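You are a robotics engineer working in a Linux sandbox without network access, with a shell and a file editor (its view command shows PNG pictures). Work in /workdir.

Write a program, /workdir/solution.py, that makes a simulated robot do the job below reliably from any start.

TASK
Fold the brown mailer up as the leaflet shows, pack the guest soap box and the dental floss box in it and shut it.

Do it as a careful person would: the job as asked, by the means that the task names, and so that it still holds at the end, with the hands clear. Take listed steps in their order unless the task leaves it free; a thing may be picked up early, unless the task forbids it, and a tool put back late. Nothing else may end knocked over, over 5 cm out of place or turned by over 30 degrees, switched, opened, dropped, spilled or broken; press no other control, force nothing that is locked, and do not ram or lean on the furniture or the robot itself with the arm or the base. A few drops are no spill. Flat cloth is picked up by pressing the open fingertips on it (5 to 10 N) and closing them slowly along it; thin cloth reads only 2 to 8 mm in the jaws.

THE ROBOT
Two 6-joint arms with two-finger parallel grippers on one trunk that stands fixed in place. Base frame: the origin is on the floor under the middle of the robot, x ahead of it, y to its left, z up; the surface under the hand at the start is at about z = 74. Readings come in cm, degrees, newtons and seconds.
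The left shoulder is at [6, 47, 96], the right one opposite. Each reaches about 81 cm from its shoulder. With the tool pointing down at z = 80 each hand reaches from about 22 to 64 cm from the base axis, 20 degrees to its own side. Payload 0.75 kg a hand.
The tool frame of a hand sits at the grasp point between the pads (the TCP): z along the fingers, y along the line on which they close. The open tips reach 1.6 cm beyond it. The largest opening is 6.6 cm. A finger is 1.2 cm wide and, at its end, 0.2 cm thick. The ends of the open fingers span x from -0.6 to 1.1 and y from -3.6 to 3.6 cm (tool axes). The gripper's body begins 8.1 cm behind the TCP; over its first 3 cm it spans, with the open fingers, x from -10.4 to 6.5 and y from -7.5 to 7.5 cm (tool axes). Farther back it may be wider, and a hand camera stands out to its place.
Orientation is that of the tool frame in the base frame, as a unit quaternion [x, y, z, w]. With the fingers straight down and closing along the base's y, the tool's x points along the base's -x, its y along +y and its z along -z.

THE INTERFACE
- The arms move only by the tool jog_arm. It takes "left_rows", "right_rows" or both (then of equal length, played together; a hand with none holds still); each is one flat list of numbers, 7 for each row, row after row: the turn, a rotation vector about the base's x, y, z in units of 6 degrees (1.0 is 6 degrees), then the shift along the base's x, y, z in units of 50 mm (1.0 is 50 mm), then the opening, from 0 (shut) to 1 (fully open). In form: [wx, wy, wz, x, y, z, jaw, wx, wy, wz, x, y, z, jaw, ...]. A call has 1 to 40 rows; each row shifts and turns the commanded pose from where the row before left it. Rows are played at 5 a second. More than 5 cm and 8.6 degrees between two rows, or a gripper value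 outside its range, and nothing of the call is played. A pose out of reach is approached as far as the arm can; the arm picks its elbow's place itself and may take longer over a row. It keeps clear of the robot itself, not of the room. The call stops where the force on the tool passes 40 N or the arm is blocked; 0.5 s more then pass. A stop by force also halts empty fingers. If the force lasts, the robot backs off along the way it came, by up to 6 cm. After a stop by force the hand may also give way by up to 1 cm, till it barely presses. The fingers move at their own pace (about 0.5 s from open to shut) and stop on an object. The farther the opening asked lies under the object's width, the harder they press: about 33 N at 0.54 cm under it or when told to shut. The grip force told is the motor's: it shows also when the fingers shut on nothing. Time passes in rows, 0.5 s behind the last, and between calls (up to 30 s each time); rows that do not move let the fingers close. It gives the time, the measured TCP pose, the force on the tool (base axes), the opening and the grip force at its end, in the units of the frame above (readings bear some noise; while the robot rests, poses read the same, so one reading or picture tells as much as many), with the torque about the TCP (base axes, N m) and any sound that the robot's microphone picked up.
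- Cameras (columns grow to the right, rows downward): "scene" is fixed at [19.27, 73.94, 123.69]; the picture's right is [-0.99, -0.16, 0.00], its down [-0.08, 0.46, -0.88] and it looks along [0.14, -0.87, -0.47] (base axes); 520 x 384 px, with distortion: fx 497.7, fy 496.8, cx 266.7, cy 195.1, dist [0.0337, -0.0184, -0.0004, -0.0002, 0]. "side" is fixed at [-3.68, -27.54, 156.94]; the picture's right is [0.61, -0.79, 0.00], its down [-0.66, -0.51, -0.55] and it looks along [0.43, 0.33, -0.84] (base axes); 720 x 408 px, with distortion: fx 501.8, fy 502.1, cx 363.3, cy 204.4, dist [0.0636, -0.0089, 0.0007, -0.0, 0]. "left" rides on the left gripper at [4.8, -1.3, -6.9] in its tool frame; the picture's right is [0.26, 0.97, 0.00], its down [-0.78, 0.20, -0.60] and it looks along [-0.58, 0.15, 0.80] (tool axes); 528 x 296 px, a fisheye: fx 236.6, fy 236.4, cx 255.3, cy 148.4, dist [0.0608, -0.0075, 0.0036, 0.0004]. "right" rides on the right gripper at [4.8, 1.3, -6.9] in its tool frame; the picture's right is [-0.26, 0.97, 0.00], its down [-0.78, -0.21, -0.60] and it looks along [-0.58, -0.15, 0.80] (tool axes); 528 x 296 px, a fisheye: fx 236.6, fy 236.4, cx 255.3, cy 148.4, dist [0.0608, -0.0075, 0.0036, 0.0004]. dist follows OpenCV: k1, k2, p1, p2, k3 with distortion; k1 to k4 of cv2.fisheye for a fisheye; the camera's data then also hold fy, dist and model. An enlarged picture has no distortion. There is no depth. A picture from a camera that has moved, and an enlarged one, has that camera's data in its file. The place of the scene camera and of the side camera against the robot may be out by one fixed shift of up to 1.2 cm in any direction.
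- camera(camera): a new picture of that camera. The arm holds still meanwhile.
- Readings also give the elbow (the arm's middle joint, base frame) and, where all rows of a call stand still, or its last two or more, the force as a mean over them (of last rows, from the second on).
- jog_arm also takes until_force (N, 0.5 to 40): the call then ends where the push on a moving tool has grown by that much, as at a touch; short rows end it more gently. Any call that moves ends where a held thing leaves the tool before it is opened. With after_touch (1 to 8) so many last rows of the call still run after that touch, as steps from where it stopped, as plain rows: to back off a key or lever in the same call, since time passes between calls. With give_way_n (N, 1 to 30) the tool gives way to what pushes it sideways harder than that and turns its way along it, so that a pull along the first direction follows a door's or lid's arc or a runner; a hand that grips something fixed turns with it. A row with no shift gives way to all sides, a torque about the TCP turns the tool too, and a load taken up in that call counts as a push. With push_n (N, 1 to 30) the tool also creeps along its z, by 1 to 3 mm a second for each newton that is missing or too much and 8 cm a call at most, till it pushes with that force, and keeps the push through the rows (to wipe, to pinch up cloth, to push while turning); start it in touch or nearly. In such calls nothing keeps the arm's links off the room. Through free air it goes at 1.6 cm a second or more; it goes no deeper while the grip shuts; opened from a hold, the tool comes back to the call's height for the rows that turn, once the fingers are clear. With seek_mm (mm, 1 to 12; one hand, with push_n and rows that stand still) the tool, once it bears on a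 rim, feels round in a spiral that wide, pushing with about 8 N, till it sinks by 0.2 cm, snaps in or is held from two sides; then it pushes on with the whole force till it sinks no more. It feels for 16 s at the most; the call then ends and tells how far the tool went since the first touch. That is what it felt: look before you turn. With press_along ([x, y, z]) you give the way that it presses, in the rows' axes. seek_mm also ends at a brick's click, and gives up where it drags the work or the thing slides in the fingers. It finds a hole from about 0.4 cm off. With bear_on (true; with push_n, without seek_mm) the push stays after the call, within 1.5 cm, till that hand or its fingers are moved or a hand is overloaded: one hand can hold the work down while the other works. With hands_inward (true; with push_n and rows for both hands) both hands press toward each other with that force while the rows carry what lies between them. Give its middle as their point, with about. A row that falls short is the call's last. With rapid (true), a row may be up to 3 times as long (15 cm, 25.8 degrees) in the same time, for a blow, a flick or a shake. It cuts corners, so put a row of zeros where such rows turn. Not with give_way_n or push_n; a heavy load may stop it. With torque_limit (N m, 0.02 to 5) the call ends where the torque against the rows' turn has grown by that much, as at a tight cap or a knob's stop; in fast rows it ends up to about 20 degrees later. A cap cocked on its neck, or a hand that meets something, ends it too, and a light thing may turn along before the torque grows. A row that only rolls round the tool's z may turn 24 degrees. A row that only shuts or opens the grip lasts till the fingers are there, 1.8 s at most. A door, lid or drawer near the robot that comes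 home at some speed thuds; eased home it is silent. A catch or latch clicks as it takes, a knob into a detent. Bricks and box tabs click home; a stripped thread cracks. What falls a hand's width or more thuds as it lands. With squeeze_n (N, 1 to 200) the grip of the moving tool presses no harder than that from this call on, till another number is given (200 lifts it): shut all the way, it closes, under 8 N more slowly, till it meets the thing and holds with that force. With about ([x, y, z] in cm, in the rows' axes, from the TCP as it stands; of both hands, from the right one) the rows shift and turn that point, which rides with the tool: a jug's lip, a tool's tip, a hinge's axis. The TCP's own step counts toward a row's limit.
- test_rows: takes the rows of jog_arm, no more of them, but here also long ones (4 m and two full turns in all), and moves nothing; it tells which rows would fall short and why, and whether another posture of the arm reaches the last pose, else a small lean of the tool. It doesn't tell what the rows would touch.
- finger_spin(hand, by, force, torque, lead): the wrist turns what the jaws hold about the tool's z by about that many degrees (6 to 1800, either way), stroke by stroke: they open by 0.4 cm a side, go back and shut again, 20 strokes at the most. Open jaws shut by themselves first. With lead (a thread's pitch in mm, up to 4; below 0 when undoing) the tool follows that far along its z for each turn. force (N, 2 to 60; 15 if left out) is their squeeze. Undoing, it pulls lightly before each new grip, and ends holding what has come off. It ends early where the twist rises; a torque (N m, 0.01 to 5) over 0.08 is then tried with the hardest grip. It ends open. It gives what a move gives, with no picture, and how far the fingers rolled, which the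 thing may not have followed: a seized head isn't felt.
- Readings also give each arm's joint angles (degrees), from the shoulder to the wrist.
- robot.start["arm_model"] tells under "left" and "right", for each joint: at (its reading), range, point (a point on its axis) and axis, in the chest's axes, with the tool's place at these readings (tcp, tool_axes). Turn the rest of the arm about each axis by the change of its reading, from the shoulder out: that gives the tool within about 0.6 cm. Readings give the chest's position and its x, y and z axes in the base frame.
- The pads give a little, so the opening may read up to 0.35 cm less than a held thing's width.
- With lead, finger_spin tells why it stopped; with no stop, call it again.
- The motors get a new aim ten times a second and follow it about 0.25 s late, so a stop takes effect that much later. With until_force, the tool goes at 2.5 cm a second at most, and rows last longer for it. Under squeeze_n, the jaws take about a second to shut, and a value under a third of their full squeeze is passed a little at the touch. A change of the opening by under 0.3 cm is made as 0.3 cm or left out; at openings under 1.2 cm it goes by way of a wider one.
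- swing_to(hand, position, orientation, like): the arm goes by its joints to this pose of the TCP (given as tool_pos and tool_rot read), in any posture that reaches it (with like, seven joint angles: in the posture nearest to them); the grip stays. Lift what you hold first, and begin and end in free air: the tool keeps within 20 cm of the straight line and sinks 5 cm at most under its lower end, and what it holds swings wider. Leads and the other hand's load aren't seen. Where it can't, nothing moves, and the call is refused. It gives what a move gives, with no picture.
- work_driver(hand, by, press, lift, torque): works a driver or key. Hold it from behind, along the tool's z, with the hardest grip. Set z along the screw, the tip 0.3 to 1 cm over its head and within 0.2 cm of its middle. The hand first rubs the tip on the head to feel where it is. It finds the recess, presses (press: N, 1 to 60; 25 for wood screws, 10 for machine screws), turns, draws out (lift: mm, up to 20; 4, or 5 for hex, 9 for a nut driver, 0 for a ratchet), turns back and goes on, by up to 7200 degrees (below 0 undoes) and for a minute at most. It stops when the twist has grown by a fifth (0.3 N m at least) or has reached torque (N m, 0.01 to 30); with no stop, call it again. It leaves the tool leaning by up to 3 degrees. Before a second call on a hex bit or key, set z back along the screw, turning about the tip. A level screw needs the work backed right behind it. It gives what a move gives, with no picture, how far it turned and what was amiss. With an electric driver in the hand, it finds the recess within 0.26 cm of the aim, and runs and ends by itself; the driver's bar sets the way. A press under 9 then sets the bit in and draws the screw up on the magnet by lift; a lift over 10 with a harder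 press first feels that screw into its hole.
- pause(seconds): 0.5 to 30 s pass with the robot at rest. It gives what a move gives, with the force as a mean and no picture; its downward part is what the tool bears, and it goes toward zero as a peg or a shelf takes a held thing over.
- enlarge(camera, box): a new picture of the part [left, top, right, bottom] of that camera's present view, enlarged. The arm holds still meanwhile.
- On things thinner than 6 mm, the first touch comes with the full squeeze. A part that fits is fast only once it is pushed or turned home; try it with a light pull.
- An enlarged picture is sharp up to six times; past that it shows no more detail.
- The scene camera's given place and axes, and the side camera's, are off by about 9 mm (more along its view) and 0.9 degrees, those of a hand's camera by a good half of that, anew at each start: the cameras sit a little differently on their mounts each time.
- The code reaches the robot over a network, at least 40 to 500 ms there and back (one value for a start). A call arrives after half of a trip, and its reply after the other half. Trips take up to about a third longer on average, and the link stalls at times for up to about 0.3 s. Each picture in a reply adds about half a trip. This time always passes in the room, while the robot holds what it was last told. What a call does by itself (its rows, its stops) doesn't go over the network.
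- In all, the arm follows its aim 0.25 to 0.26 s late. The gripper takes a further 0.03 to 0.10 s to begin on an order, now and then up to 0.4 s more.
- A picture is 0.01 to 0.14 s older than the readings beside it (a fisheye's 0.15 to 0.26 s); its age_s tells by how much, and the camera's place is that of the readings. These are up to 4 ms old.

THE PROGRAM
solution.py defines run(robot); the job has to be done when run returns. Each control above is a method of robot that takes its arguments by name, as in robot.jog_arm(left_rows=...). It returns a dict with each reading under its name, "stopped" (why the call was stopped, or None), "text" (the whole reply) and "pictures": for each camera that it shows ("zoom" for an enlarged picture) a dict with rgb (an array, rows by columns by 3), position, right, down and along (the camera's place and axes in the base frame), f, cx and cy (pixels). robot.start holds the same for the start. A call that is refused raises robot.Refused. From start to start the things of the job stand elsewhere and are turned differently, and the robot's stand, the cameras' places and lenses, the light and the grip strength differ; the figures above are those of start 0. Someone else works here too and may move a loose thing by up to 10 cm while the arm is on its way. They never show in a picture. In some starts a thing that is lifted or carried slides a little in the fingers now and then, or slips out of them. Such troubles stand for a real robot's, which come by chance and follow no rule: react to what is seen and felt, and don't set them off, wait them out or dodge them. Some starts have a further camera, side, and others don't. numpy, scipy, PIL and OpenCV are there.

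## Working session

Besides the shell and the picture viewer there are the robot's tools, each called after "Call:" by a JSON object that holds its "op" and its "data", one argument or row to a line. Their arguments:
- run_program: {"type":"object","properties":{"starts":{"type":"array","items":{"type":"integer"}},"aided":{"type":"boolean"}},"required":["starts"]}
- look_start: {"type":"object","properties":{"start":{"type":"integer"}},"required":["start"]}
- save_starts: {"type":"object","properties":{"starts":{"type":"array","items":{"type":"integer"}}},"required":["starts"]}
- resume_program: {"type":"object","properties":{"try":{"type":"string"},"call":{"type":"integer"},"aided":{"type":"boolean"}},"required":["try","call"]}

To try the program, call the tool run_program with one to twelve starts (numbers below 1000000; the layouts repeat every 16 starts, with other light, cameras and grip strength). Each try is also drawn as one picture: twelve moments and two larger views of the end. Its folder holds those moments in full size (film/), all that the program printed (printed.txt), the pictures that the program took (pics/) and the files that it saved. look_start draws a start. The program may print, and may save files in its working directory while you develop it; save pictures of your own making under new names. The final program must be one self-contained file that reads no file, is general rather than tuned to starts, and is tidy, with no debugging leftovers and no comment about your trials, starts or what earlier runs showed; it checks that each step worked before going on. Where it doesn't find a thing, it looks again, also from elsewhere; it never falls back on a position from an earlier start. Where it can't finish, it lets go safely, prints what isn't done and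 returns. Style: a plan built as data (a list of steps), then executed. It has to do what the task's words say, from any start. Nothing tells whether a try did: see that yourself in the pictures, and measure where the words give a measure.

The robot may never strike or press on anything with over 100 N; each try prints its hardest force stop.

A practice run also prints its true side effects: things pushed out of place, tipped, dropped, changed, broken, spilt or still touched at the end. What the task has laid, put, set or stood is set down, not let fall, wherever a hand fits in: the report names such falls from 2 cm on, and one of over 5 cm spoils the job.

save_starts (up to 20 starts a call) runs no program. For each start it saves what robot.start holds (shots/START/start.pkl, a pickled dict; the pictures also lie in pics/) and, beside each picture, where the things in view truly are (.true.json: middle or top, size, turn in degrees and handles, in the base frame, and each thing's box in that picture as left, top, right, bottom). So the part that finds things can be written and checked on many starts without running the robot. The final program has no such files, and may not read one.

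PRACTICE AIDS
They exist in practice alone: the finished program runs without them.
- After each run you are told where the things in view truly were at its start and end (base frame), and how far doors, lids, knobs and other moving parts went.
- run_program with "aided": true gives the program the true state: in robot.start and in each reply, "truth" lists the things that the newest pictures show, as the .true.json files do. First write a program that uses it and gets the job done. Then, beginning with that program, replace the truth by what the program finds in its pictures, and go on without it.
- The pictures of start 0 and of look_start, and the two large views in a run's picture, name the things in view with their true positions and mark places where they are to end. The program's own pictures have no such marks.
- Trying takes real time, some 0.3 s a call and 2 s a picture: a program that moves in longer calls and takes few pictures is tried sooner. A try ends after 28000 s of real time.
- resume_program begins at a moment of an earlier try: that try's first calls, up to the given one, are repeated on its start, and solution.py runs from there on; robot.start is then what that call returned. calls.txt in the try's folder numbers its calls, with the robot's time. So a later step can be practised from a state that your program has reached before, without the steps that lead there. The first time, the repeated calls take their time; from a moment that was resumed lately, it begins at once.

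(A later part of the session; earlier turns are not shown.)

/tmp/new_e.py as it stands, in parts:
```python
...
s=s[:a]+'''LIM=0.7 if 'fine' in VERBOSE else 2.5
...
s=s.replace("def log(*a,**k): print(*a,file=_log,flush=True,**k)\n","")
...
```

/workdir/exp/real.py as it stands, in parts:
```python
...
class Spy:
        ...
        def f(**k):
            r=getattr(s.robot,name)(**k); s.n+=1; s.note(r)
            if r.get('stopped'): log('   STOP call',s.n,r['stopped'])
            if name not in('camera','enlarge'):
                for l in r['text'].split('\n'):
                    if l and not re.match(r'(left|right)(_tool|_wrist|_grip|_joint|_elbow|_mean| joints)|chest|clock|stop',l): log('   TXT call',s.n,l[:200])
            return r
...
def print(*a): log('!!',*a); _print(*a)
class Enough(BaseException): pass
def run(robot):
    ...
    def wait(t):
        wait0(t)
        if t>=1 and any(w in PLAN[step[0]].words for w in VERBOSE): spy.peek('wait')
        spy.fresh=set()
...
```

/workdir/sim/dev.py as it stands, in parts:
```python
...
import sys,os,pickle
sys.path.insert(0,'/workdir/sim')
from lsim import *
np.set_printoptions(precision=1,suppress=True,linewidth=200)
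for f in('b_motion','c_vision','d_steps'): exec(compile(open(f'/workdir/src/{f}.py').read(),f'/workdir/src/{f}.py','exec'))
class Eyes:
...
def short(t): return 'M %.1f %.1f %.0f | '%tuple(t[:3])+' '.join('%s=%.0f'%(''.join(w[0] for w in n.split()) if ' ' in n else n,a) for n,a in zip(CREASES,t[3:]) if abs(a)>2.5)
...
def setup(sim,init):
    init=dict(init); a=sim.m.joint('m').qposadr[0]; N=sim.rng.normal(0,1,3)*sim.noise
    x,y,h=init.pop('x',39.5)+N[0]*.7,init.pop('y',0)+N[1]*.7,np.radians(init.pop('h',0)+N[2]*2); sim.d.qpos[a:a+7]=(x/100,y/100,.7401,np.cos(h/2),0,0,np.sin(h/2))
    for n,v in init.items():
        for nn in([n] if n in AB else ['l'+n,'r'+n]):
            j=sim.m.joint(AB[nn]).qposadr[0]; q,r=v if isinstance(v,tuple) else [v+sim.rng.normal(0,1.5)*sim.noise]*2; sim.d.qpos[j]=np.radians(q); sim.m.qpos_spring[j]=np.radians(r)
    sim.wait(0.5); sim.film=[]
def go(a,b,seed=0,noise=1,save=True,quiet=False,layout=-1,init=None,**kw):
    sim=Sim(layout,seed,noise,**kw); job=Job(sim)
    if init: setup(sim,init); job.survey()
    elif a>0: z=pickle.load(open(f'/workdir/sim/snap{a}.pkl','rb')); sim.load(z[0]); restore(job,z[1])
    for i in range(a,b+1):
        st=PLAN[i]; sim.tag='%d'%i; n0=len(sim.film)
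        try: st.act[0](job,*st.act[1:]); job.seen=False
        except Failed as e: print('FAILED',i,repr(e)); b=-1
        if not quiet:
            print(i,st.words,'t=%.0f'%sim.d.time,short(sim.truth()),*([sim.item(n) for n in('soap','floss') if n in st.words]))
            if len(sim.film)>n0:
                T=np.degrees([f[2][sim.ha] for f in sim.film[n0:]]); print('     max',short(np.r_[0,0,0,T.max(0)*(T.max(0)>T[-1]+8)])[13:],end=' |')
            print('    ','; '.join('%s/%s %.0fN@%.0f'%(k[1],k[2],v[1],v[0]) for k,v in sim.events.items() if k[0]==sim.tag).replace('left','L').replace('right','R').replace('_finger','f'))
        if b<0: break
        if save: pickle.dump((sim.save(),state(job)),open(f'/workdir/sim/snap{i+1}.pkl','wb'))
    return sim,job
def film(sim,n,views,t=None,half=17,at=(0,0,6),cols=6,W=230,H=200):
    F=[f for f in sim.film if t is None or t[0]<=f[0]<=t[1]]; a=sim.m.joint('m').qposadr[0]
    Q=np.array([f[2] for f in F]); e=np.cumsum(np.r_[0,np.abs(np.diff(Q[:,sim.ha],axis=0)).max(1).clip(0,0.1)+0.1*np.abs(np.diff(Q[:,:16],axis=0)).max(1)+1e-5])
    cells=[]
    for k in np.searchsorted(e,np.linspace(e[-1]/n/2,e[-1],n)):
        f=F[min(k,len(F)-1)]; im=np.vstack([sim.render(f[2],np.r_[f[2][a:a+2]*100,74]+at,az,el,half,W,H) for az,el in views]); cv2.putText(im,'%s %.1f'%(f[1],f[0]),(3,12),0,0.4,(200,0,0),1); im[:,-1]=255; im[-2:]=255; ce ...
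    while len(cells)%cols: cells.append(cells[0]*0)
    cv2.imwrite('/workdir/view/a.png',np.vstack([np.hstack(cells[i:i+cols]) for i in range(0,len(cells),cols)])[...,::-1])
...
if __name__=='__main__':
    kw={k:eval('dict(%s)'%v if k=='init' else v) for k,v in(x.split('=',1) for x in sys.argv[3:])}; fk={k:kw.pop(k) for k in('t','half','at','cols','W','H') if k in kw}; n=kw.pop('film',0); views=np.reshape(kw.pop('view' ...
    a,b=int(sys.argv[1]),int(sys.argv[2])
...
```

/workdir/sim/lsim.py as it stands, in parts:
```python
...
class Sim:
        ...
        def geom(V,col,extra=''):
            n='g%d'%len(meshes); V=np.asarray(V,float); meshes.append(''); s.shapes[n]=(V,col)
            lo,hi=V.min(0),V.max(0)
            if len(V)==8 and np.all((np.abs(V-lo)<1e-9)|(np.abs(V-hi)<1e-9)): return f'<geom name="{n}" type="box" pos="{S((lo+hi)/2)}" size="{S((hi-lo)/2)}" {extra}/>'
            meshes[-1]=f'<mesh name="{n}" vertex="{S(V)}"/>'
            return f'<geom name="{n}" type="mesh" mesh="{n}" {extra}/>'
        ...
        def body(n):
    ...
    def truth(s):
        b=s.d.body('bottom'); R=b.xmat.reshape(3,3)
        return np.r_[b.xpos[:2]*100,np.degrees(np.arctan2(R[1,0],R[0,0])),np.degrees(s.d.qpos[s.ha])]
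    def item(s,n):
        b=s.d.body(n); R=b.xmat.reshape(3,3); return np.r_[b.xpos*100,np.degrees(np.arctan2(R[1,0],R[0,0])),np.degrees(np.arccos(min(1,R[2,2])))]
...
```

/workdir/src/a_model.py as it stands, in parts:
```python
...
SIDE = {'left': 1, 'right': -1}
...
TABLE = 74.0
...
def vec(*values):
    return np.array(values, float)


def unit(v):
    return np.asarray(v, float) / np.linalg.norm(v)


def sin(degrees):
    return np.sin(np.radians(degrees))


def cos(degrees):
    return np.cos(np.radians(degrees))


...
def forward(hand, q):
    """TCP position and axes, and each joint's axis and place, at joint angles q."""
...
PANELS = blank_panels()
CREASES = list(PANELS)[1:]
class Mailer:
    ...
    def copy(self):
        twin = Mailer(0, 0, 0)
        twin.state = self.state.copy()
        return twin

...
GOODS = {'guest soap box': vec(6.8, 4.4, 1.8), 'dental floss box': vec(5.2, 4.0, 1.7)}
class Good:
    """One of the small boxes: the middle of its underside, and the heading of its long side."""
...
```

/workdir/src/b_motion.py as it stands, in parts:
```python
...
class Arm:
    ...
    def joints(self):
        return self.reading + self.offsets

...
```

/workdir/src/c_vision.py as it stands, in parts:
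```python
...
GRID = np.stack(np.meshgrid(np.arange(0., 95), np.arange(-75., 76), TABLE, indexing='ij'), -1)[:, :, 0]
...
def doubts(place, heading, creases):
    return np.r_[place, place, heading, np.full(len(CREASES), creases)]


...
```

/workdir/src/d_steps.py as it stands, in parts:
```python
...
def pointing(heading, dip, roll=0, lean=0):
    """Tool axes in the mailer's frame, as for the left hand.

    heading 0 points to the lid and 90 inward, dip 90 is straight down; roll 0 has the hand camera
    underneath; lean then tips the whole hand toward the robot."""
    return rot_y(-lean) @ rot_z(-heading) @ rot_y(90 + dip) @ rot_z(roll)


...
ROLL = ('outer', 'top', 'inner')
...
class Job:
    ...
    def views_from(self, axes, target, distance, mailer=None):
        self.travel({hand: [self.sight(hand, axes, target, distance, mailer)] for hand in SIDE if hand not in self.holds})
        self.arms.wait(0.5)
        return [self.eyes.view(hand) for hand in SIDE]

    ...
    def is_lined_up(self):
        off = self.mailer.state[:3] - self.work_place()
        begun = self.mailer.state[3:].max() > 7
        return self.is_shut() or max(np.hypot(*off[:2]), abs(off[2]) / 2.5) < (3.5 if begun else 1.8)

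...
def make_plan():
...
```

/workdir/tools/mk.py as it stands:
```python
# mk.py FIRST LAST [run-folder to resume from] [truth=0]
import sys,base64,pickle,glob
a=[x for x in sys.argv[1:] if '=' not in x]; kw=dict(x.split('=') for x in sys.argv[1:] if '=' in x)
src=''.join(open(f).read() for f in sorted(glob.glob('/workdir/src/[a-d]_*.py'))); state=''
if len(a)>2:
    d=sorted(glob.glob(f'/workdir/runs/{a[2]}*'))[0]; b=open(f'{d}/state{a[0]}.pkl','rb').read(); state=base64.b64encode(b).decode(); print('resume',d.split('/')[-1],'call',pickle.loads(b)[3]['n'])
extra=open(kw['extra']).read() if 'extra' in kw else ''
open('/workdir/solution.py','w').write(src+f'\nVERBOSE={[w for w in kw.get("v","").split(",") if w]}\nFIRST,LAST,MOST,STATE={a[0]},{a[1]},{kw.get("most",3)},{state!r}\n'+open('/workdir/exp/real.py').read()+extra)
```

```bash
cd /workdir && sed -n '20,122p' sim/lsim.py | cut -c1-250
```

```text
            return f'<geom name="{n}" type="mesh" mesh="{n}" {extra}/>'
        arms='';act='';eq='';ex=''
        s.K=np.array([84,270,210,90,150,30.]); FR=np.array([0.25,2.0,1.55,0.1,0.2,0.06]); s.play=np.array([0.03,0.34,0.05,0.12,0.1,0.1])*U(0.7,1.3)
        for h,sg in SIDE.items():
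            z=-sg; fr=FR*U(0.85,1.15); D=s.K*0.07; A=[0.3,0.4,0.3,0.05,0.08,0.02]; col=(60,60,64) if sg>0 else (75,60,60)
            J=lambda i,ax:f'<joint name="{h}{i}" axis="{ax}" frictionloss="{fr[i]}" damping="{D[i]}" armature="{A[i]}" solimpfriction="0.999 0.9999 0.001" solreffriction="0.004 1"/>'
            ct=f'contype="{2 if sg>0 else 4}" conaffinity="{5 if sg>0 else 3}" priority="2"'; c2=ct+' friction="0.6"'
            I=lambda m,p:f'<inertial pos="{S(p)}" mass="{m}" diaginertia="{m*.003} {m*.003} {m*.003}"/>'
            e=rot_y(ELBOW_BEND)[:,2]*UPPER_ARM; parts=hand_parts(h,0)
            fing=''.join(f'<body name="{h}_finger{i}" gravcomp="1">{I(0.05,(0,0,-5))}<joint name="{h}f{i}" type="slide" axis="0 {d} 0" range="-0.001 0.033" damping="150" armature="1"/>{geom(parts[i],col,ct+" condim=%r friction=%r"%("4","%g 0.001"%P["
            arms+=f'''<body name="{h}_waist" pos="{S(shoulder(h))}" gravcomp="1">{I(.5,(0,0,0))}{J(0,f"0 0 {z}")}<body name="{h}_upper" gravcomp="1">{I(.8,e*.6)}{J(1,"0 1 0")}{geom(np.vstack([corners((-2,2),(-3,3),(0,)),corners((-2,2),(-3,3),(0,))+e]
<body name="{h}_fore" pos="{S(e)}" gravcomp="1">{I(.4,(0,0,12))}{J(2,"0 1 0")}{geom(corners((-2,2),(-2.5,2.5),(0,20)),col,c2)}<body name="{h}_roll" pos="0 0 0.30" gravcomp="1">{I(.3,(0,0,-4))}{J(3,f"0 0 {z}")}{geom(corners((-2,2),(-3.5,3.5),(-10,1.5)
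<body name="{h}_wrist" gravcomp="1">{I(.2,(0,0,4))}{J(4,"0 1 0")}{geom(corners((-3.7,1.7),(-2.5,2.5),(0,3)),col,c2)}<body name="{h}_hand" pos="0 0 {WRIST_TO_TCP/100}" gravcomp="1">{I(.5,(0,0,-11))}{J(5,f"0 0 {z}")}{"".join(geom(p,col,c2) for p in par
            act+=''.join(f'<position joint="{h}{i}" kp="{s.K[i]}"/>' for i in range(6))+f'<position joint="{h}f0" kp="24000" forcerange="-66 66"/>'
            eq+=f'<joint joint1="{h}f0" joint2="{h}f1" solref="0.004 1" solimp="0.99 0.999 0.001"/>'
        cc=f'density="{P["dens"]/CARD*1000}" friction="{P["mu_c"]}"'
        def slab(poly,col=(190,150,100)): return geom([(u,v,z) for u,v in poly for z in(0,CARD)],col,cc)
        rect=lambda a,b,c,d:[(a,c),(b,c),(b,d),(a,d)]
        def body(n):
            p=PANELS[n]; kids=''.join(body(k) for k in PANELS if PANELS[k]['parent']==n)
            if n=='bottom':
                g=slab(rect(-5.15,5.15,-8,8))+''.join(slab(rect(*r)) for t in(1,-1) for r in((-5.15,-1.07,t*8,t*8.82),(1.07,5.15,t*8,t*8.82),(-1.07,1.07,t*8.44,t*8.82)))
                return f'<body name="bottom" pos="{S((L[0],L[1],74.001))}" euler="0 0 {np.radians(L[2]+90)}"><joint name="m" type="free" armature="0.00002"/>{g}{kids}</body>'
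            o=p['outline']; on=np.abs((o-p['pivot'][:2])@np.array([-p['axis'][1],p['axis'][0]]))<1e-6; ln=np.ptp(o[on]@p['axis'][:2]); k=P['k']*ln/100
            col=(205,140,90) if 'ear' in n else (200,170,90) if 'wing' in n or n=='tuck' else (175,150,115) if 'inner' in n else (190,150,100)
            if n!='front': g=slab(o,col)
            if n=='front': g=slab(rect(-10.9,-5.15,1.15,8.49))+slab(rect(-10.9,-5.15,-1.15,-8.49))+slab(rect(-10.0,-5.15,-1.15,1.15))
            if 'inner' in n: t=np.sign(o[0,1]); g+=slab(rect(-.9,.9,t*20.85,t*21.15),col)
            return f'<body name="{n}"><joint name="{n}" pos="{S(p["pivot"])}" axis="{S(p["axis"],1)}" range="{np.radians(-10 if n=="lid" else -90)} {np.radians(160)}" stiffness="{k}" damping="{k*0.03}" frictionloss="{k*0.023}" armature="0.00002" soli
        items=''
        for n,xy,sz,m,col in(('soap',L[3:5],(6.8,4.4,1.8),0.04,(235,150,180)),('floss',L[5:7],(5.2,4,1.7),0.018,(110,170,235))):
            items+=f'<body name="{n}" pos="{S((*xy,74+sz[2]/2))}" euler="0 0 {rng.uniform(-3,3)}"><freejoint name="{n}"/>{geom(corners(*[(-a/2,a/2) for a in sz]),col,"mass=%r friction=%r"%(str(m),"0.5"))}</body>'
        lx=P.get('leaf',L[0]+31)
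        world=f'<geom name="table" type="plane" pos="0 0 0.74" size="2 2 .1" friction="{P["mu_t"]}" priority="1"/>'+geom(corners((20,85),(-60,60),(72,74)),(105,135,105),'contype="0" conaffinity="0"')
        world+='<body name="platform">'+geom(corners((-10,17.5),(-60,60),(60,84)),(90,90,90),'contype="0" conaffinity="6"')+'</body><body name="leaflet">'+geom([(lx+a+(z-74)*0.45,y,z) for a in(0,.5) for y in(-21,21) for z in(74,101)],(230,230,220))+'
        mail=body('bottom')
        for h in SIDE: ex+=f'<exclude body1="{h} outer" body2="{h} inner"/>' if P.get('exc') else ''
        xml=f'''<mujoco><compiler angle="radian"/><option timestep="0.002" integrator="implicitfast" cone="elliptic" impratio="10"><flag multiccd="enable"/></option>
<default><geom solref="0.005 1" solimp="0.98 0.999 0.0005"/></default><asset>{"".join(meshes)}</asset><worldbody>{world}{arms}{mail}{items}</worldbody><contact>{ex}</contact><equality>{eq}</equality><actuator>{act}</actuator></mujoco>'''
        m=s.m=mujoco.MjModel.from_xml_string(xml); d=s.d=mujoco.MjData(m)
        s.qa={h:m.joint(h+'0').qposadr[0] for h in SIDE}; s.ca={'left':0,'right':7}; s.ha=np.array([m.joint(n).qposadr[0] for n in CREASES])
        s.hj=np.array([m.joint(n).id for n in CREASES]); s.k0=m.jnt_stiffness[s.hj].copy()
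        s.off={h:rng.normal(0,1,6)*np.array([.08,.06,.08,.15,.15,.3])*noise for h in SIDE}
        s.st=dict(cmd={},q={},jaw={},lag={},back={},grip={},sq={},hist={})
        for h,p in(('left',(39.6,24.7,104)),('right',(39,-14.7,97.7))):
            s.st['cmd'][h]=(np.array(p),rot_y(180)); q=inverse(h,*s.st['cmd'][h])[0][0]; s.st['q'][h]=q; s.st['jaw'][h]=1.; s.st['lag'][h]=q.copy(); s.st['back'][h]=q.copy(); s.st['grip'][h]=0.033; s.st['sq'][h]=33; s.st['hist'][h]=[np.r_[q,1]]*6
            d.qpos[s.qa[h]:s.qa[h]+8]=np.r_[np.radians(q+s.off[h]),.033,.033]
        s.film=[]; s.events={}; s.tag=''; s.maxF=0; s.calls=0; s.faces=None
        mujoco.mj_forward(m,d); s.wait(1); s.start=s.read()
    def save(s): return dict(st=pickle.dumps(s.st),qpos=s.d.qpos.copy(),qvel=s.d.qvel.copy(),spring=s.m.qpos_spring.copy(),t=s.d.time,ctrl=s.d.ctrl.copy())
    def load(s,z): s.st=pickle.loads(z['st']); s.d.qpos[:]=z['qpos']; s.d.qvel[:]=z['qvel']; s.m.qpos_spring[:]=z['spring']; s.d.time=z['t']; s.d.ctrl[:]=z['ctrl']; s.film=[]; mujoco.mj_forward(s.m,s.d)
    def sag(s,h):
        d=s.d; w=d.body(h+'_roll').xpos; t=d.body(h+'_hand').xipos; e=d.body(h+'_fore').xpos; o=shoulder(h)/100; a=unit((w-o)[:2])
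        return np.r_[0,s.P['sag']*9.81*((0.82*(e-o)+0.45*(w-o)+0.8*(t-o))[:2]@a),0,0,0,0]
    def tick(s):
        st=s.st; d=s.d; m=s.m
        for h in SIDE:
            H=st['hist'][h]; H.append(np.r_[st['q'][h],st['jaw'][h]]); a=H.pop(0)
            st['lag'][h]+=(a[:6]-st['lag'][h])*0.3; st['back'][h]=np.clip(st['back'][h],st['lag'][h]-s.play,st['lag'][h]+s.play)
            c=s.ca[h]; d.ctrl[c:c+6]=np.radians(st['back'][h]+s.off[h]+s.sag(h))
            st['grip'][h]+=np.clip(a[6]*0.033-(0.002 if a[6]<0.01 else 0)-st['grip'][h],-.0013,.0013); d.ctrl[c+6]=st['grip'][h]; m.actuator_forcerange[c+6]=(-2*min(33,st['sq'][h]),66)
        mujoco.mj_step(m,d,10)
        q=d.qpos[s.ha]; r=m.qpos_spring[s.ha]; g=np.where(q>=0,1,-1); th=s.P['set1']*(np.abs(q)-0.17)*1.08; r=r*g
        r=np.maximum(r,np.minimum(th,0.85*th)); m.qpos_spring[s.ha]=g*np.minimum(r+np.maximum(0,th-r)*0.02/3.5,np.abs(q)+0.135)
        st['most']=np.maximum(st.get('most',0),np.abs(q)); m.jnt_stiffness[s.hj]=s.k0*np.interp(st['most'],(0.25,0.5,0.9),(3.2,1.5,1))
        n=int(round(d.time/0.02))
        if n%10==0: s.film.append((d.time,s.tag,d.qpos.copy()))
        if n%5==0:
            f=np.zeros(6); B=m.geom_bodyid[d.contact.geom]
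            for i in np.nonzero((B>2).any(1)&(B<19).any(1)&((B>2)&(B<19)).any(1))[0]:
                a,b=m.body(B[i,0]).name,m.body(B[i,1]).name; mujoco.mj_contactForce(m,d,i,f)
                k=(s.tag,)+tuple(sorted((a.rstrip('01'),b.rstrip('01')))); e=s.events.setdefault(k,[d.time,0]); e[1]=max(e[1],f[0])
    def wait(s,t):
        for _ in range(int(round(t/0.02))): s.tick()
    def joints(s,h): return np.degrees(s.d.qpos[s.qa[h]:s.qa[h]+6])-s.off[h]
    def wrench(s,h):
        q=s.joints(h); p,R,ax,pt=forward(h,q); a=s.qa[h]; tau=-s.d.actuator_force[s.ca[h]:s.ca[h]+6]+s.m.dof_damping[a:a+6]*s.d.qvel[a:a+6]
        Jt=np.c_[np.cross(ax,(p-pt)/100),ax*0.1]; w=np.linalg.solve(Jt.T@Jt+1e-4*np.eye(6),Jt.T@tau); return w[:3],w[3:]*0.1
    def read(s,stopped=None):
        r=dict(clock=s.d.time,stopped=stopped,text='',pictures={})
        for h in SIDE:
            q=s.joints(h); p,R,_,_=forward(h,q); F,T=s.wrench(h); a=s.qa[h]
            r.update({h+'_tool_pos':p.round(2).tolist(),h+'_tool_rot':Rotation.from_matrix(R).as_quat().round(3).tolist(),h+'_wrist_force':(F+s.rng.normal(0,.4,3)).round(1).tolist(),h+'_wrist_torque':T.round(2).tolist(),h+'_grip_width':round(max(0,s.
        return r
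    def aim(s,h,p,R):
        sets,short=inverse(h,p,R); q0=s.st['q'][h]; q=min((q0+wrap(q-q0) for q in sets),key=lambda q:np.abs(q-q0).sum()); qc=np.clip(q,JOINT_LOW-3,JOINT_HIGH+3)
        if short>0.05 or np.abs(q-qc).max()>0.5: e=s.events.setdefault((s.tag,h,'LIMIT%d'%(np.abs(q-qc).argmax() if short<=0.05 else 9)),[s.d.time,0]); e[1]=max(e[1],short,np.abs(q-qc).max())
        return qc
    def pause(s,seconds): s.wait(seconds+0.2); return s.read()
    def jog_arm(s,left_rows=None,right_rows=None,squeeze_n=None):
        rows={h:np.reshape(r,(-1,7)) for h,r in(('left',left_rows),('right',right_rows)) if r is not None}; s.calls+=1
        n={len(r) for r in rows.values()}; assert len(n)==1; n=n.pop(); assert 1<=n<=40
        for r in rows.values():
            if np.linalg.norm(r[:,:3],axis=1).max()*6>8.6 or np.linalg.norm(r[:,3:6],axis=1).max()>1 or r[:,6].min()<0 or r[:,6].max()>1: raise Refused('row too long')
        s.wait(0.1); st=s.st; stopped=None
        for h in rows:
            if squeeze_n: st['sq'][h]=squeeze_n
        for i in range(n):
            q0={h:st['q'][h].copy() for h in rows}; q1={}
            for h,r in rows.items():
                p,R=st['cmd'][h]; st['cmd'][h]=(p+r[i,3:6]*5,from_rotvec(r[i,:3]*6)@R); q1[h]=s.aim(h,st['cmd'][h][0]+s.rng.normal(0,.06,3)*s.noise,from_rotvec(s.rng.normal(0,.25,3)*s.noise)@st['cmd'][h][1]) if np.abs(r[i,:6]).max()>1e-3 else q0[h]; 
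            N=max(10,int(max(np.abs(q1[h]-q0[h]).max() for h in rows)/2.5))
            for k in range(N):
```

```bash
cd /workdir && export OMP_NUM_THREADS=1 && tools/e <<'EOF'
sub(D,'''    def is_lined_up(self):
''','''    def is_lined_up(self):
        if not self.places:
            return False
''')
EOF
cat > sim/full.py <<'EOF'
# whole program on the replica with rendered cameras: full.py layout seed [move=(name,t,dx,dy,dh)] [slip=n] [init=..] [last=i] [film=n]
import sys; sys.path.insert(0,'/workdir/sim'); args=sys.argv[1:]; sys.argv=sys.argv[:1]
import dev, lsim, mujoco, time
from scipy.spatial import ConvexHull
for f in('a_model','b_motion','c_vision','d_steps'): exec(compile(open(f'/workdir/src/{f}.py').read(),f'/workdir/src/{f}.py','exec'))
class Full(lsim.Sim):
    hulls=None; move=None; slip=0; said=''; latched=()
    def camera(s,camera):
        m,d=s.m,s.d
        if camera=='scene': p=dict(position=[19.27,73.94,123.69],f=497.,cx=260,cy=192); A=np.array([[-0.99,-0.16,0],[-0.08,0.46,-0.88],[0.14,-0.87,-0.47]]).T; H,W=384,520; P=vec(*p['position']); Ar=A
        else:
            g=SIDE[camera]; C=np.array([[.26*g,.97,0],[-.78,.2*g,-.6],[-.58,.15*g,.8]]).T; u,_,w=np.linalg.svd(C); C=u@w; c=vec(4.8,-1.3*g,-6.9); H,W=296,528
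            t,R=forward(camera,s.joints(camera))[:2]; p=dict(position=list(t+R@c),f=236.6,cx=255.3,cy=148.4,model='fisheye',dist=[0,0,0,0]); Ar=R@C
            b=d.body(camera+'_hand'); R=b.xmat.reshape(3,3); P=b.xpos*100+R@c; A=R@C
        p.update(right=Ar[:,0],down=Ar[:,1],along=Ar[:,2]); y,x=np.mgrid[:H,:W]; x=(x-p['cx'])/p['f']; y=(y-p['cy'])/p['f']; r=np.hypot(x,y)+1e-9
        rays=(np.stack([x*np.sin(r)/r,y*np.sin(r)/r,np.cos(r)],-1) if 'model' in p else np.stack([x,y,x*0+1],-1)/np.hypot(r,1)[...,None]).reshape(-1,3)@A.T
        if not s.hulls: s.hulls={n:np.unique(ConvexHull(V).equations.round(4),axis=0) for n,(V,c) in s.shapes.items()}
        Z=np.full(H*W,1e9); im=np.full((H*W,3),150.)
        for n,(V,col) in s.shapes.items():
            try: b=m.geom(n).bodyid[0]
            except KeyError: continue
            R=d.xmat[b].reshape(3,3); o=(P-d.xpos[b]*100)@R; c=V.mean(0)-o; rad=np.linalg.norm(V-V.mean(0),axis=1).max(); D=np.linalg.norm(c)
            k=np.nonzero(rays@(R@c)>np.sqrt(D*D-rad*rad))[0] if D>rad else np.arange(H*W); E=s.hulls[n]
            if not len(k): continue
            den=rays[k]@(R@E[:,:3].T); t=-(E[:,:3]@o+E[:,3])/(den+1e-12); ti=np.where(den<0,t,-1e9); f=ti.argmax(1); ti=ti.max(1); ok=(ti<np.where(den>0,t,1e9).min(1))&(ti>.3)&(ti<Z[k])
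            card=m.body(b).name in PANELS; col=np.array((175,145,105) if card else (58,58,58) if max(col)<100 else (200,150,150) if col[0]==235 else (120,160,185) if col[2]==235 else col,float)
            sh=(0.72+0.28*(E[:,:3]@R.T)@unit((-.3,.25,1)))*np.where(card&(np.abs(E[:,2])<.5),.6,1); Z[k[ok]]=ti[ok]; im[k[ok]]=sh[f[ok],None]*col
        p['rgb']=np.clip(cv2.GaussianBlur(im.reshape(H,W,3),(0,0),.7)+s.rng.normal(0,1.5,(H,W,3)),0,255).astype(np.uint8)
        s.wait(0.2); return {**s.read(),'pictures':{camera:p}}
    def tick(s):
        super().tick(); q=np.degrees(s.d.qpos[s.ha])
        for h in SIDE:
            i=[CREASES.index(f'{h} {n}') for n in ROLL]
            if h not in s.latched and q[i[0]]>83 and q[i[1]]>78 and q[i[1:]].sum()>174: s.latched+=(h,); s.said+='heard: click\n'
            if h in s.latched: s.m.qpos_spring[s.ha[i]]=np.pi/2; s.m.jnt_stiffness[s.hj[i]]=s.k0[i]*20
        if s.move and s.d.time>s.move[1]:
            n,_,dx,dy,dh=s.move; s.move=None; a=s.m.joint(n).qposadr[0]; s.d.qpos[a:a+2]+=(dx/100,dy/100); mujoco.mju_mulQuat(s.d.qpos[a+3:a+7],vec(cos(dh/2),0,0,sin(dh/2)),s.d.qpos[a+3:a+7].copy()); print('   MOVED',n)
        for n in('soap','floss'):
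            a=s.m.joint(n).qposadr[0]
            if s.slip and s.d.qpos[a+2]*100>74.9+s.slip: s.slip=0; s.d.qpos[a+2]-=.009; s.d.qpos[a]-=.045; print('   SLIP',n)
    def read(s,stopped=None): r=super().read(stopped); r['text'],s.said=s.said,''; return r
    def jog_arm(s,until_force=None,**k): return super().jog_arm(**k)
kw={k:eval('dict(%s)'%v if k=='init' else v) for k,v in(x.split('=',1) for x in args[2:])}; own={k:kw.pop(k,None) for k in('move','slip','init','last','film','t','view','half')}
sim=Full(int(args[0]),int(args[1]),**kw); sim.move,sim.slip=own['move'],own['slip']; att=Job.attempt; shown=[np.zeros(3+len(CREASES))]; W=[p.words for p in make_plan()]
if own['init']:
    dev.setup(sim,own['init'])
    def survey(j):
        j.mailer.state=sim.truth(); j.room=np.full(GRID.shape[:2],20,np.float32); j.places={'blank':vec(33,0,0),'box':vec(41,0,0)}; j.clicked={h for h in SIDE if j.mailer[h+' outer']>80}; j.packed={n:0 for n in GOODS if kw.get('packed')}
        j.goods={n:Good(n,(*sim.item(n.split()[1])[:2],TABLE),0) for n in GOODS}
    Job.survey=survey
def attempt(j,st):
    if W.index(st.words)>(own['last'] or 99): raise KeyboardInterrupt
    sim.tag=str(sim.calls); att(j,st); t=sim.truth(); ch=np.abs(t-shown[0])>3.5; shown[0]=np.where(ch,t,shown[0]); err=j.mailer.state-t; err[3:]*=np.abs(err[3:])>8
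    bad=['%s/%s %.0f'%(k[1],k[2],v[1]) for k,v in sim.events.items() if k[0]==sim.tag and('STOP' in k or 'LIMIT' in k[2] or (not any('finger' in x for x in k) and v[1]>3) or 'leaflet' in k or 'platform' in k)]
    print(st.words.replace('the ',''),'t%.0f'%sim.d.time,dev.short(np.r_[t[:3],(t*ch)[3:]]),*[sim.item(n) for n in('soap','floss') if n in st.words],'ERR '+dev.short(err) if np.any(np.abs(err)>doubts(.6,3,8)) else '',*bad,'' if st.done[0](j,*st.done[1:]) else 'UNDONE',flush=True)
Job.attempt=attempt
try: run(sim)
except KeyboardInterrupt: pass
if own['film']: dev.film(sim,own['film'],np.reshape(own['view'] or (200,30),(-1,2)),t=own['t'],half=own['half'] or 17)
EOF
(time python3 sim/full.py 6 1 > /tmp/f1.txt 2>&1 &  python3 sim/full.py 10 2 slip=4 "move=('m',14,3,6,20)" > /tmp/f2.txt 2>&1; wait) 2>&1 | grep real; cut -c1-180 /tmp/f1.txt; echo; cut -c1-180 /tmp/f2.txt
```

```text
real	2m38.634s
find mailer t34 M 32.1 -5.0 -6 |   left_hand/right_hand 22 
slide guest soap box aside t51 M 32.1 -5.0 -6 |  [46.2 27.8 74.9 83.4  0. ]  UNDONE
slide guest soap box aside t67 M 32.1 -5.0 -6 |  [46.  32.  74.9 82.2  0. ]  
line mailer up t77 M 33.1 -0.2 -0 |   
lift left back ear t103 M 33.3 -0.1 -0 | lbe=20  
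lift right back ear t131 M 33.2 -0.3 -1 | rbe=17  
lift back wall t163 M 32.6 -0.1 0 | back=28 rbe=21  
stand back wall up t197 M 41.5 0.1 1 | back=81 lbe=-11 rbe=-10  
square back wall t225 M 41.6 0.0 1 |   UNDONE
lift left front ear t261 M 41.6 0.1 1 | lfe=20  
lift right front ear t301 M 41.4 -0.2 1 | rfe=24  
lift front wall t333 M 41.5 0.3 -2 | front=30  right inner/right_hand 7 left inner/left_hand 8 
stand front wall up t366 M 41.0 -0.4 -0 | front=84 lfe=-9 rfe=-12  right wing/right_hand 21 
square front wall t396 M 41.1 -0.2 -0 |   UNDONE
turn right front ear in t426 M 41.2 -0.3 -0 | lfe=-13 rfe=79  
turn right back ear in t447 M 41.2 -0.3 -0 | rbe=87  
lift right side t466 M 41.2 -0.1 -0 | ri=13  
turn left front ear in t500 M 41.0 0.2 -0 | lfe=79  
turn left back ear in t520 M 41.0 0.2 -0 | lbe=86  
lift left side t540 M 41.0 0.1 -0 | li=16  
roll left side in t583 M 40.9 -0.8 -0 | li=21  UNDONE
roll left side in t611 M 40.3 -1.5 0 | rfe=72 ERR M 0.2 -0.6 0 | lo=13 li=-23 rfe=9 UNDONE
Trouble with "roll the left side in": the mailer is not where it is held
roll left side in t653 M 41.0 -1.1 1 | lo=48 lt=40 li=57 rfe=47 ERR M -0.0 0.0 0 | rfe=33 UNDONE
Trouble with "roll the left side in": stopped in row 20 (left hand): the force on the tool passed its limit
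roll left side in t686 M 41.0 -1.6 0 | lfe=82 lt=23 ERR M 0.0 0.0 0 | li=-10 rfe=32 STOP/stopped in row 20 (left hand): t 40 UNDONE
roll left side in t723 M 40.6 -1.9 1 | lfe=90 lo=90 lt=90 li=90 ERR M -0.1 -0.1 -0 | lbe=-13 lfe=-12 rfe=32 
roll right side in t769 M 40.4 -1.7 1 | rfe=25 ERR M -0.1 0.1 0 | lbe=-13 lfe=-12 rfe=55 UNDONE
roll right side in t797 M 40.3 -1.6 1 | rfe=13 ri=23 ERR M -0.1 0.2 0 | lbe=-14 lfe=-12 rfe=68 UNDONE
roll right side in t825 M 40.2 -1.4 1 |  ERR M -0.1 0.1 0 | lbe=-14 lfe=-12 rfe=69 ri=-8 UNDONE
roll right side in t853 M 40.2 -1.3 1 |  ERR M -0.1 0.2 0 | lbe=-15 lfe=-12 rfe=71 ri=-9 UNDONE
roll right side in t881 M 39.9 -1.2 1 |  ERR M -0.1 0.3 0 | lbe=-15 lfe=-12 rfe=74 ri=-9 UNDONE
Not done: roll the right side in, pack the guest soap box, pack the dental floss box, fold the tuck flap, bend the wings, square the wings, lower the lid, shut the lid

   MOVED m
Trouble with "find the mailer": the pictures of the mailer do not agree
find mailer t35 M 35.9 -4.9 56 |  ERR M -1.9 4.9 -56 |  left_hand/right_hand 23 UNDONE
find mailer t67 M 35.9 -4.9 56 |   left_hand/right_hand 25 
slide guest soap box aside t82 M 35.9 -4.9 56 |  [41.8 28.1 74.9 22.6  0. ]  UNDONE
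slide guest soap box aside t97 M 35.9 -4.9 56 |  [42.1 31.8 74.9 22.1  0. ]  
line mailer up t109 M 34.0 -0.9 20 |   UNDONE
line mailer up t120 M 33.4 -0.1 2 |   
lift left back ear t146 M 33.5 0.1 2 | lbe=26  
lift right back ear t175 M 33.5 -0.4 2 | rbe=24  
lift back wall t206 M 32.8 -0.1 -1 | back=28  
stand back wall up t242 M 41.5 0.1 -0 | back=83 lbe=-11 rbe=-11  
square back wall t271 M 41.5 0.3 1 |   UNDONE
lift left front ear t307 M 41.6 0.5 1 | lfe=24  
lift right front ear t344 M 41.4 0.3 1 | rfe=21  
lift front wall t377 M 41.4 0.3 2 | front=30  left inner/left_hand 23 right inner/right_hand 9 
stand front wall up t410 M 41.1 -0.2 -0 | front=85 lfe=-10 rfe=-12  
square front wall t439 M 40.9 -0.0 -0 |   
turn right front ear in t470 M 41.0 -0.2 -0 | rfe=83  
turn right back ear in t490 M 41.0 -0.2 -0 | rbe=89  
lift right side t509 M 41.0 -0.0 -0 | ri=16  
turn left front ear in t544 M 40.8 0.3 -0 | lfe=82  
turn left back ear in t564 M 40.8 0.3 -0 | lbe=88  
lift left side t584 M 40.7 0.2 -0 | li=16  
roll left side in t627 M 40.2 -0.6 0 | lo=49 lt=50 li=35 ERR M -0.0 -0.1 -1 | lfe=-14 lo=15 lt=-27 UNDONE
Trouble with "roll the left side in": stopped in row 4 (left hand): the force on the tool passed its limit
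roll left side in t654 M 40.8 -1.0 -1 |  ERR M -0.0 0.0 0 | lfe=-13 lt=-18 li=15 STOP/stopped in row 4 (left hand): th 40 UNDONE
roll left side in t693 M 40.0 -2.2 -0 | lfe=89 lo=89 lt=84 li=87 ERR M -0.1 -0.1 -0 | lbe=-12 lfe=-19 
roll right side in t742 M 39.6 -2.1 -1 | ro=48 rt=50 ri=34 ERR M 0.0 -0.9 0 | lbe=-12 lfe=-19 ro=39 rt=40 ri=56 UNDONE
Trouble with "roll the right side in": stopped in row 7 (right hand): the force on the tool passed its limit
roll right side in t761 M 40.5 -0.9 -2 | ro=37 ri=28 ERR M -0.1 -0.0 0 | lbe=-12 lfe=-15 lt=10 li=8 rt=-20 ri=20 STOP/stopped in row 7 (right hand): t 40 UNDONE
Trouble with "roll the right side in": stopped in row 1 (right hand): the force on the tool passed its limit
roll right side in t790 M 40.4 -1.1 -2 |  ERR M -0.1 -0.1 -0 | lbe=-14 lfe=-14 rt=-20 ri=19 right_hand/world 33 STOP/stopped in row 1 (right hand): t 40 UNDONE
Trouble with "roll the right side in": stopped in row 1 (right hand): the force on the tool passed its limit
roll right side in t818 M 40.0 -1.2 -3 |  ERR M -0.1 -0.0 0 | lbe=-15 lfe=-13 rt=-19 ri=19 right_hand/world 56 STOP/stopped in row 1 (right hand): t 40 UNDONE
Trouble with "roll the right side in": stopped in row 1 (right hand): the force on the tool passed its limit
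roll right side in t845 M 39.8 -1.4 -3 |  ERR M -0.1 -0.1 0 | lbe=-15 lfe=-13 rt=-19 ri=18 right_hand/world 50 STOP/stopped in row 1 (right hand): t 40 UNDONE
Not done: roll the right side in, pack the guest soap box, pack the dental floss box, fold the tuck flap, bend the wings, square the wings, lower the lid, shut the lid
```

```bash
cd /workdir && export OMP_NUM_THREADS=1 && tools/e <<'EOF'
sub(D,'''        for target in ((4, 27, 0), (2, 0, 0)):
            views += self.views_from(pointing(90 - 1.5 * target[1], 90), target, 38)''','''        views += self.views_from(pointing(50, 90), (4, 27, 0), 38) + self.views_from(pointing(90, 90), (2, 5, 0), 38)''')
EOF
python3 sim/full.py 13 1 last=1 | cut -c1-200; python3 tools/mk.py 0 99 most=2 v=stand
```

```text
find mailer t34 M 37.3 -2.1 32 |   left_hand/right_hand 12 
slide guest soap box aside t49 M 37.3 -2.1 32 |  [39.1 28.2 74.9 84.9  0. ]  UNDONE
slide guest soap box aside t64 M 37.3 -2.1 32 |  [38.9 32.1 74.9 83.   0. ]  
```

Call:
{"op": "run_program", "data": {
  "starts": [1,6],
  "aided": true
}}

```text
start 1: the program ran to its end; ended at 921 s after 486 calls; force stops 0; side effects: none; picture: runs/056_start1/film.png
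truly, at the start (base frame, cm): brown mailer middle [32.8, 1.0, 74.1], turned -114.0 degrees; guest soap box middle [45.9, 35.8, 74.9], turned 141.0 degrees; brown mailer inside top [33.2, 0.8, 74.3], turned -114.0 degrees; dental floss box middle [29.4, -27.3, 74.8], turned 27.0 degrees; brown mailer left front ear middle [30.0, 14.0, 74.1], turned to -0.0 degrees (shut 90.0, open 0.0); brown mailer left outer wall middle [37.7, 11.7, 74.1], turned to -0.0 degrees (shut 90.0, open 0.0); brown mailer right wall top middle [26.6, -12.7, 74.1], turned to -0.0 degrees (shut 90.0, open 0.0); brown mailer left wall top middle [39.0, 14.6, 74.1], turned to -0.0 degrees (shut 90.0, open 0.0); brown mailer right inner wall middle [25.3, -15.5, 74.1], turned to -0.0 degrees (shut 90.0, open 0.0); brown mailer right outer wall middle [27.9, -9.7, 74.1], turned to -0.0 degrees (shut 90.0, open 0.0); brown mailer left inner wall middle [40.3, 17.5, 74.1], turned to -0.0 degrees (shut 90.0, open 0.0); brown mailer right front ear middle [21.1, -5.5, 74.1], turned to -0.0 degrees (shut 90.0, open 0.0); brown mailer right back ear middle [35.5, -12.1, 74.1], turned to 0.0 degrees (shut 90.0, open 0.0); brown mailer front wall middle [25.5, 4.3, 74.1], turned to 0.0 degrees (shut 90.0, open 0.0); brown mailer left back ear middle [44.4, 7.5, 74.1], turned to 0.0 degrees (shut 90.0, open 0.0); brown mailer right lid wing middle [43.3, -14.6, 74.1], turned to 0.0 degrees (shut 90.0, open 0.0)
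truly, at the end (base frame, cm): brown mailer middle [42.0, -0.3, 74.1], turned -87.0 degrees; guest soap box middle [42.4, 2.3, 75.2], turned 3.0 degrees; brown mailer inside top [42.4, -0.2, 74.3], turned -87.0 degrees; dental floss box middle [42.4, -3.2, 75.1], turned -177.0 degrees; brown mailer right wall top middle [42.4, -8.8, 80.0], turned to 81.8 degrees (shut 90.0, open 0.0); brown mailer left wall top middle [41.5, 8.2, 80.0], turned to 90.0 degrees (shut 90.0, open 0.0); brown mailer right lid wing middle [42.5, -7.9, 77.6], turned to 90.8 degrees (shut 90.0, open 0.0); brown mailer left lid wing middle [41.7, 7.2, 77.6], turned to 95.5 degrees (shut 90.0, open 0.0); brown mailer right inner wall middle [42.4, -8.4, 77.2], turned to 97.4 degrees (shut 90.0, open 0.0); brown mailer lid middle [42.0, -0.3, 79.7], turned to 91.4 degrees (shut 90.0, open 0.0); brown mailer right outer wall middle [42.4, -9.1, 77.1], turned to 89.6 degrees (shut 90.0, open 0.0); brown mailer right front ear middle [39.5, -8.9, 76.9], turned to 89.4 degrees (shut 90.0, open 0.0); brown mailer left outer wall middle [41.5, 8.6, 77.1], turned to 89.5 degrees (shut 90.0, open 0.0); brown mailer left inner wall middle [41.5, 7.9, 77.1], turned to 89.2 degrees (shut 90.0, open 0.0); brown mailer left front ear middle [38.6, 8.1, 76.9], turned to 89.4 degrees (shut 90.0, open 0.0); brown mailer right back ear middle [45.3, -8.6, 76.9], turned to 89.5 degrees (shut 90.0, open 0.0)
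truly, parts that move: brown mailer left front ear turns from 90 (shut) to 0 (open) degrees: -0 at the start, -38.5 to 143.3 on the way, 89.4 at the end; brown mailer left outer wall turns from 90 (shut) to 0 (open) degrees: -0 at the start, -0 to 90.4 on the way, 89.5 at the end; brown mailer right wall top turns from 90 (shut) to 0 (open) degrees: -0 at the start, -0 to 99.1 on the way, 81.8 at the end; brown mailer left wall top turns from 90 (shut) to 0 (open) degrees: -0 at the start, -0 to 90.2 on the way, 90 at the end; brown mailer right inner wall turns from 90 (shut) to 0 (open) degrees: -0 at the start, -0 to 99 on the way, 97.4 at the end; brown mailer right outer wall turns from 90 (shut) to 0 (open) degrees: -0 at the start, -0 to 90.5 on the way, 89.6 at the end; brown mailer left inner wall turns from 90 (shut) to 0 (open) degrees: -0 at the start, -0 to 109.2 on the way, 89.2 at the end; brown mailer right front ear turns from 90 (shut) to 0 (open) degrees: -0 at the start, -39.5 to 142.5 on the way, 89.4 at the end
Trouble with "shut the lid": a pose was out of reach

start 6: the program ran to its end; ended at 795 s after 350 calls; force stops 0; side effects: order box front is still touched; picture: runs/056_start6/film.png
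truly, at the start (base frame, cm): brown mailer middle [32.1, -5.0, 74.1], turned -96.0 degrees; guest soap box middle [46.5, 18.6, 74.9], turned 88.0 degrees; brown mailer inside top [32.5, -5.1, 74.3], turned -96.0 degrees; dental floss box middle [26.6, -31.5, 74.8], turned 8.0 degrees; brown mailer right wall top middle [30.7, -19.9, 74.1], turned to -0.0 degrees (shut 90.0, open 0.0); brown mailer right back ear middle [39.0, -16.5, 74.1], turned to 0.0 degrees (shut 90.0, open 0.0); brown mailer right inner wall middle [30.4, -23.1, 74.1], turned to -0.0 degrees (shut 90.0, open 0.0); brown mailer right outer wall middle [31.0, -16.7, 74.1], turned to -0.0 degrees (shut 90.0, open 0.0); brown mailer right lid wing middle [47.1, -16.3, 74.1], turned to 0.0 degrees (shut 90.0, open 0.0); brown mailer right front ear middle [23.2, -14.9, 74.1], turned to -0.0 degrees (shut 90.0, open 0.0); brown mailer back wall middle [40.2, -5.8, 74.1], turned to -0.0 degrees (shut 90.0, open 0.0); brown mailer left front ear middle [25.3, 6.4, 74.1], turned to -0.0 degrees (shut 90.0, open 0.0); brown mailer left outer wall middle [33.3, 6.7, 74.1], turned to -0.0 degrees (shut 90.0, open 0.0); brown mailer left wall top middle [33.6, 9.9, 74.1], turned to -0.0 degrees (shut 90.0, open 0.0); brown mailer front wall middle [24.2, -4.2, 74.1], turned to 0.0 degrees (shut 90.0, open 0.0); brown mailer lid middle [48.0, -6.6, 74.1], turned to -0.0 degrees (shut 90.0, open 0.0)
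truly, at the end (base frame, cm): brown mailer middle [39.9, 0.3, 74.1], turned -89.0 degrees; guest soap box middle [46.3, 34.7, 74.9], turned 106.0 degrees; brown mailer inside top [40.3, 0.3, 74.3], turned -89.0 degrees; dental floss box middle [26.6, -31.5, 74.8], turned 8.0 degrees; brown mailer front wall middle [34.5, 0.2, 77.0], turned to 85.8 degrees (shut 90.0, open 0.0); brown mailer right front ear middle [36.9, -8.7, 77.1], turned to 77.8 degrees (shut 90.0, open 0.0); brown mailer right back ear middle [43.2, -8.3, 77.1], turned to 86.7 degrees (shut 90.0, open 0.0); brown mailer right outer wall middle [40.0, -11.4, 74.6], turned to 8.1 degrees (shut 90.0, open 0.0); brown mailer back wall middle [45.3, 0.4, 77.1], turned to 84.7 degrees (shut 90.0, open 0.0); brown mailer left front ear middle [36.7, 8.9, 77.1], turned to 85.4 degrees (shut 90.0, open 0.0); brown mailer right wall top middle [40.1, -14.6, 75.0], turned to 1.1 degrees (shut 90.0, open 0.0); brown mailer left wall top middle [39.8, 13.0, 78.8], turned to 41.4 degrees (shut 90.0, open 0.0); brown mailer left lid wing middle [45.9, 10.2, 84.9], turned to 0.1 degrees (shut 90.0, open 0.0); brown mailer left inner wall middle [39.8, 10.5, 80.5], turned to 62.2 degrees (shut 90.0, open 0.0); brown mailer lid middle [46.1, 0.4, 84.9], turned to 0.1 degrees (shut 90.0, open 0.0); brown mailer right lid wing middle [46.1, -9.4, 84.9], turned to 0.7 degrees (shut 90.0, open 0.0)
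truly, parts that move: brown mailer right wall top turns from 90 (shut) to 0 (open) degrees: -0 at the start, -0 to 1.1 on the way, 1.1 at the end; brown mailer right back ear turns from 90 (shut) to 0 (open) degrees: 0 at the start, -35 to 146.8 on the way, 86.7 at the end; brown mailer right inner wall turns from 90 (shut) to 0 (open) degrees: -0 at the start, -0 to 1.2 on the way, 1.2 at the end; brown mailer right outer wall turns from 90 (shut) to 0 (open) degrees: -0 at the start, -0 to 8.3 on the way, 8.1 at the end; brown mailer right lid wing turns from 90 (shut) to 0 (open) degrees: 0 at the start, 0 to 0.8 on the way, 0.7 at the end; brown mailer right front ear turns from 90 (shut) to 0 (open) degrees: -0 at the start, -36.7 to 145 on the way, 77.8 at the end; brown mailer back wall turns from 90 (shut) to 0 (open) degrees: -0 at the start, -0 to 87.7 on the way, 84.7 at the end; brown mailer left front ear turns from 90 (shut) to 0 (open) degrees: -0 at the start, -36.1 to 144.7 on the way, 85.4 at the end
```

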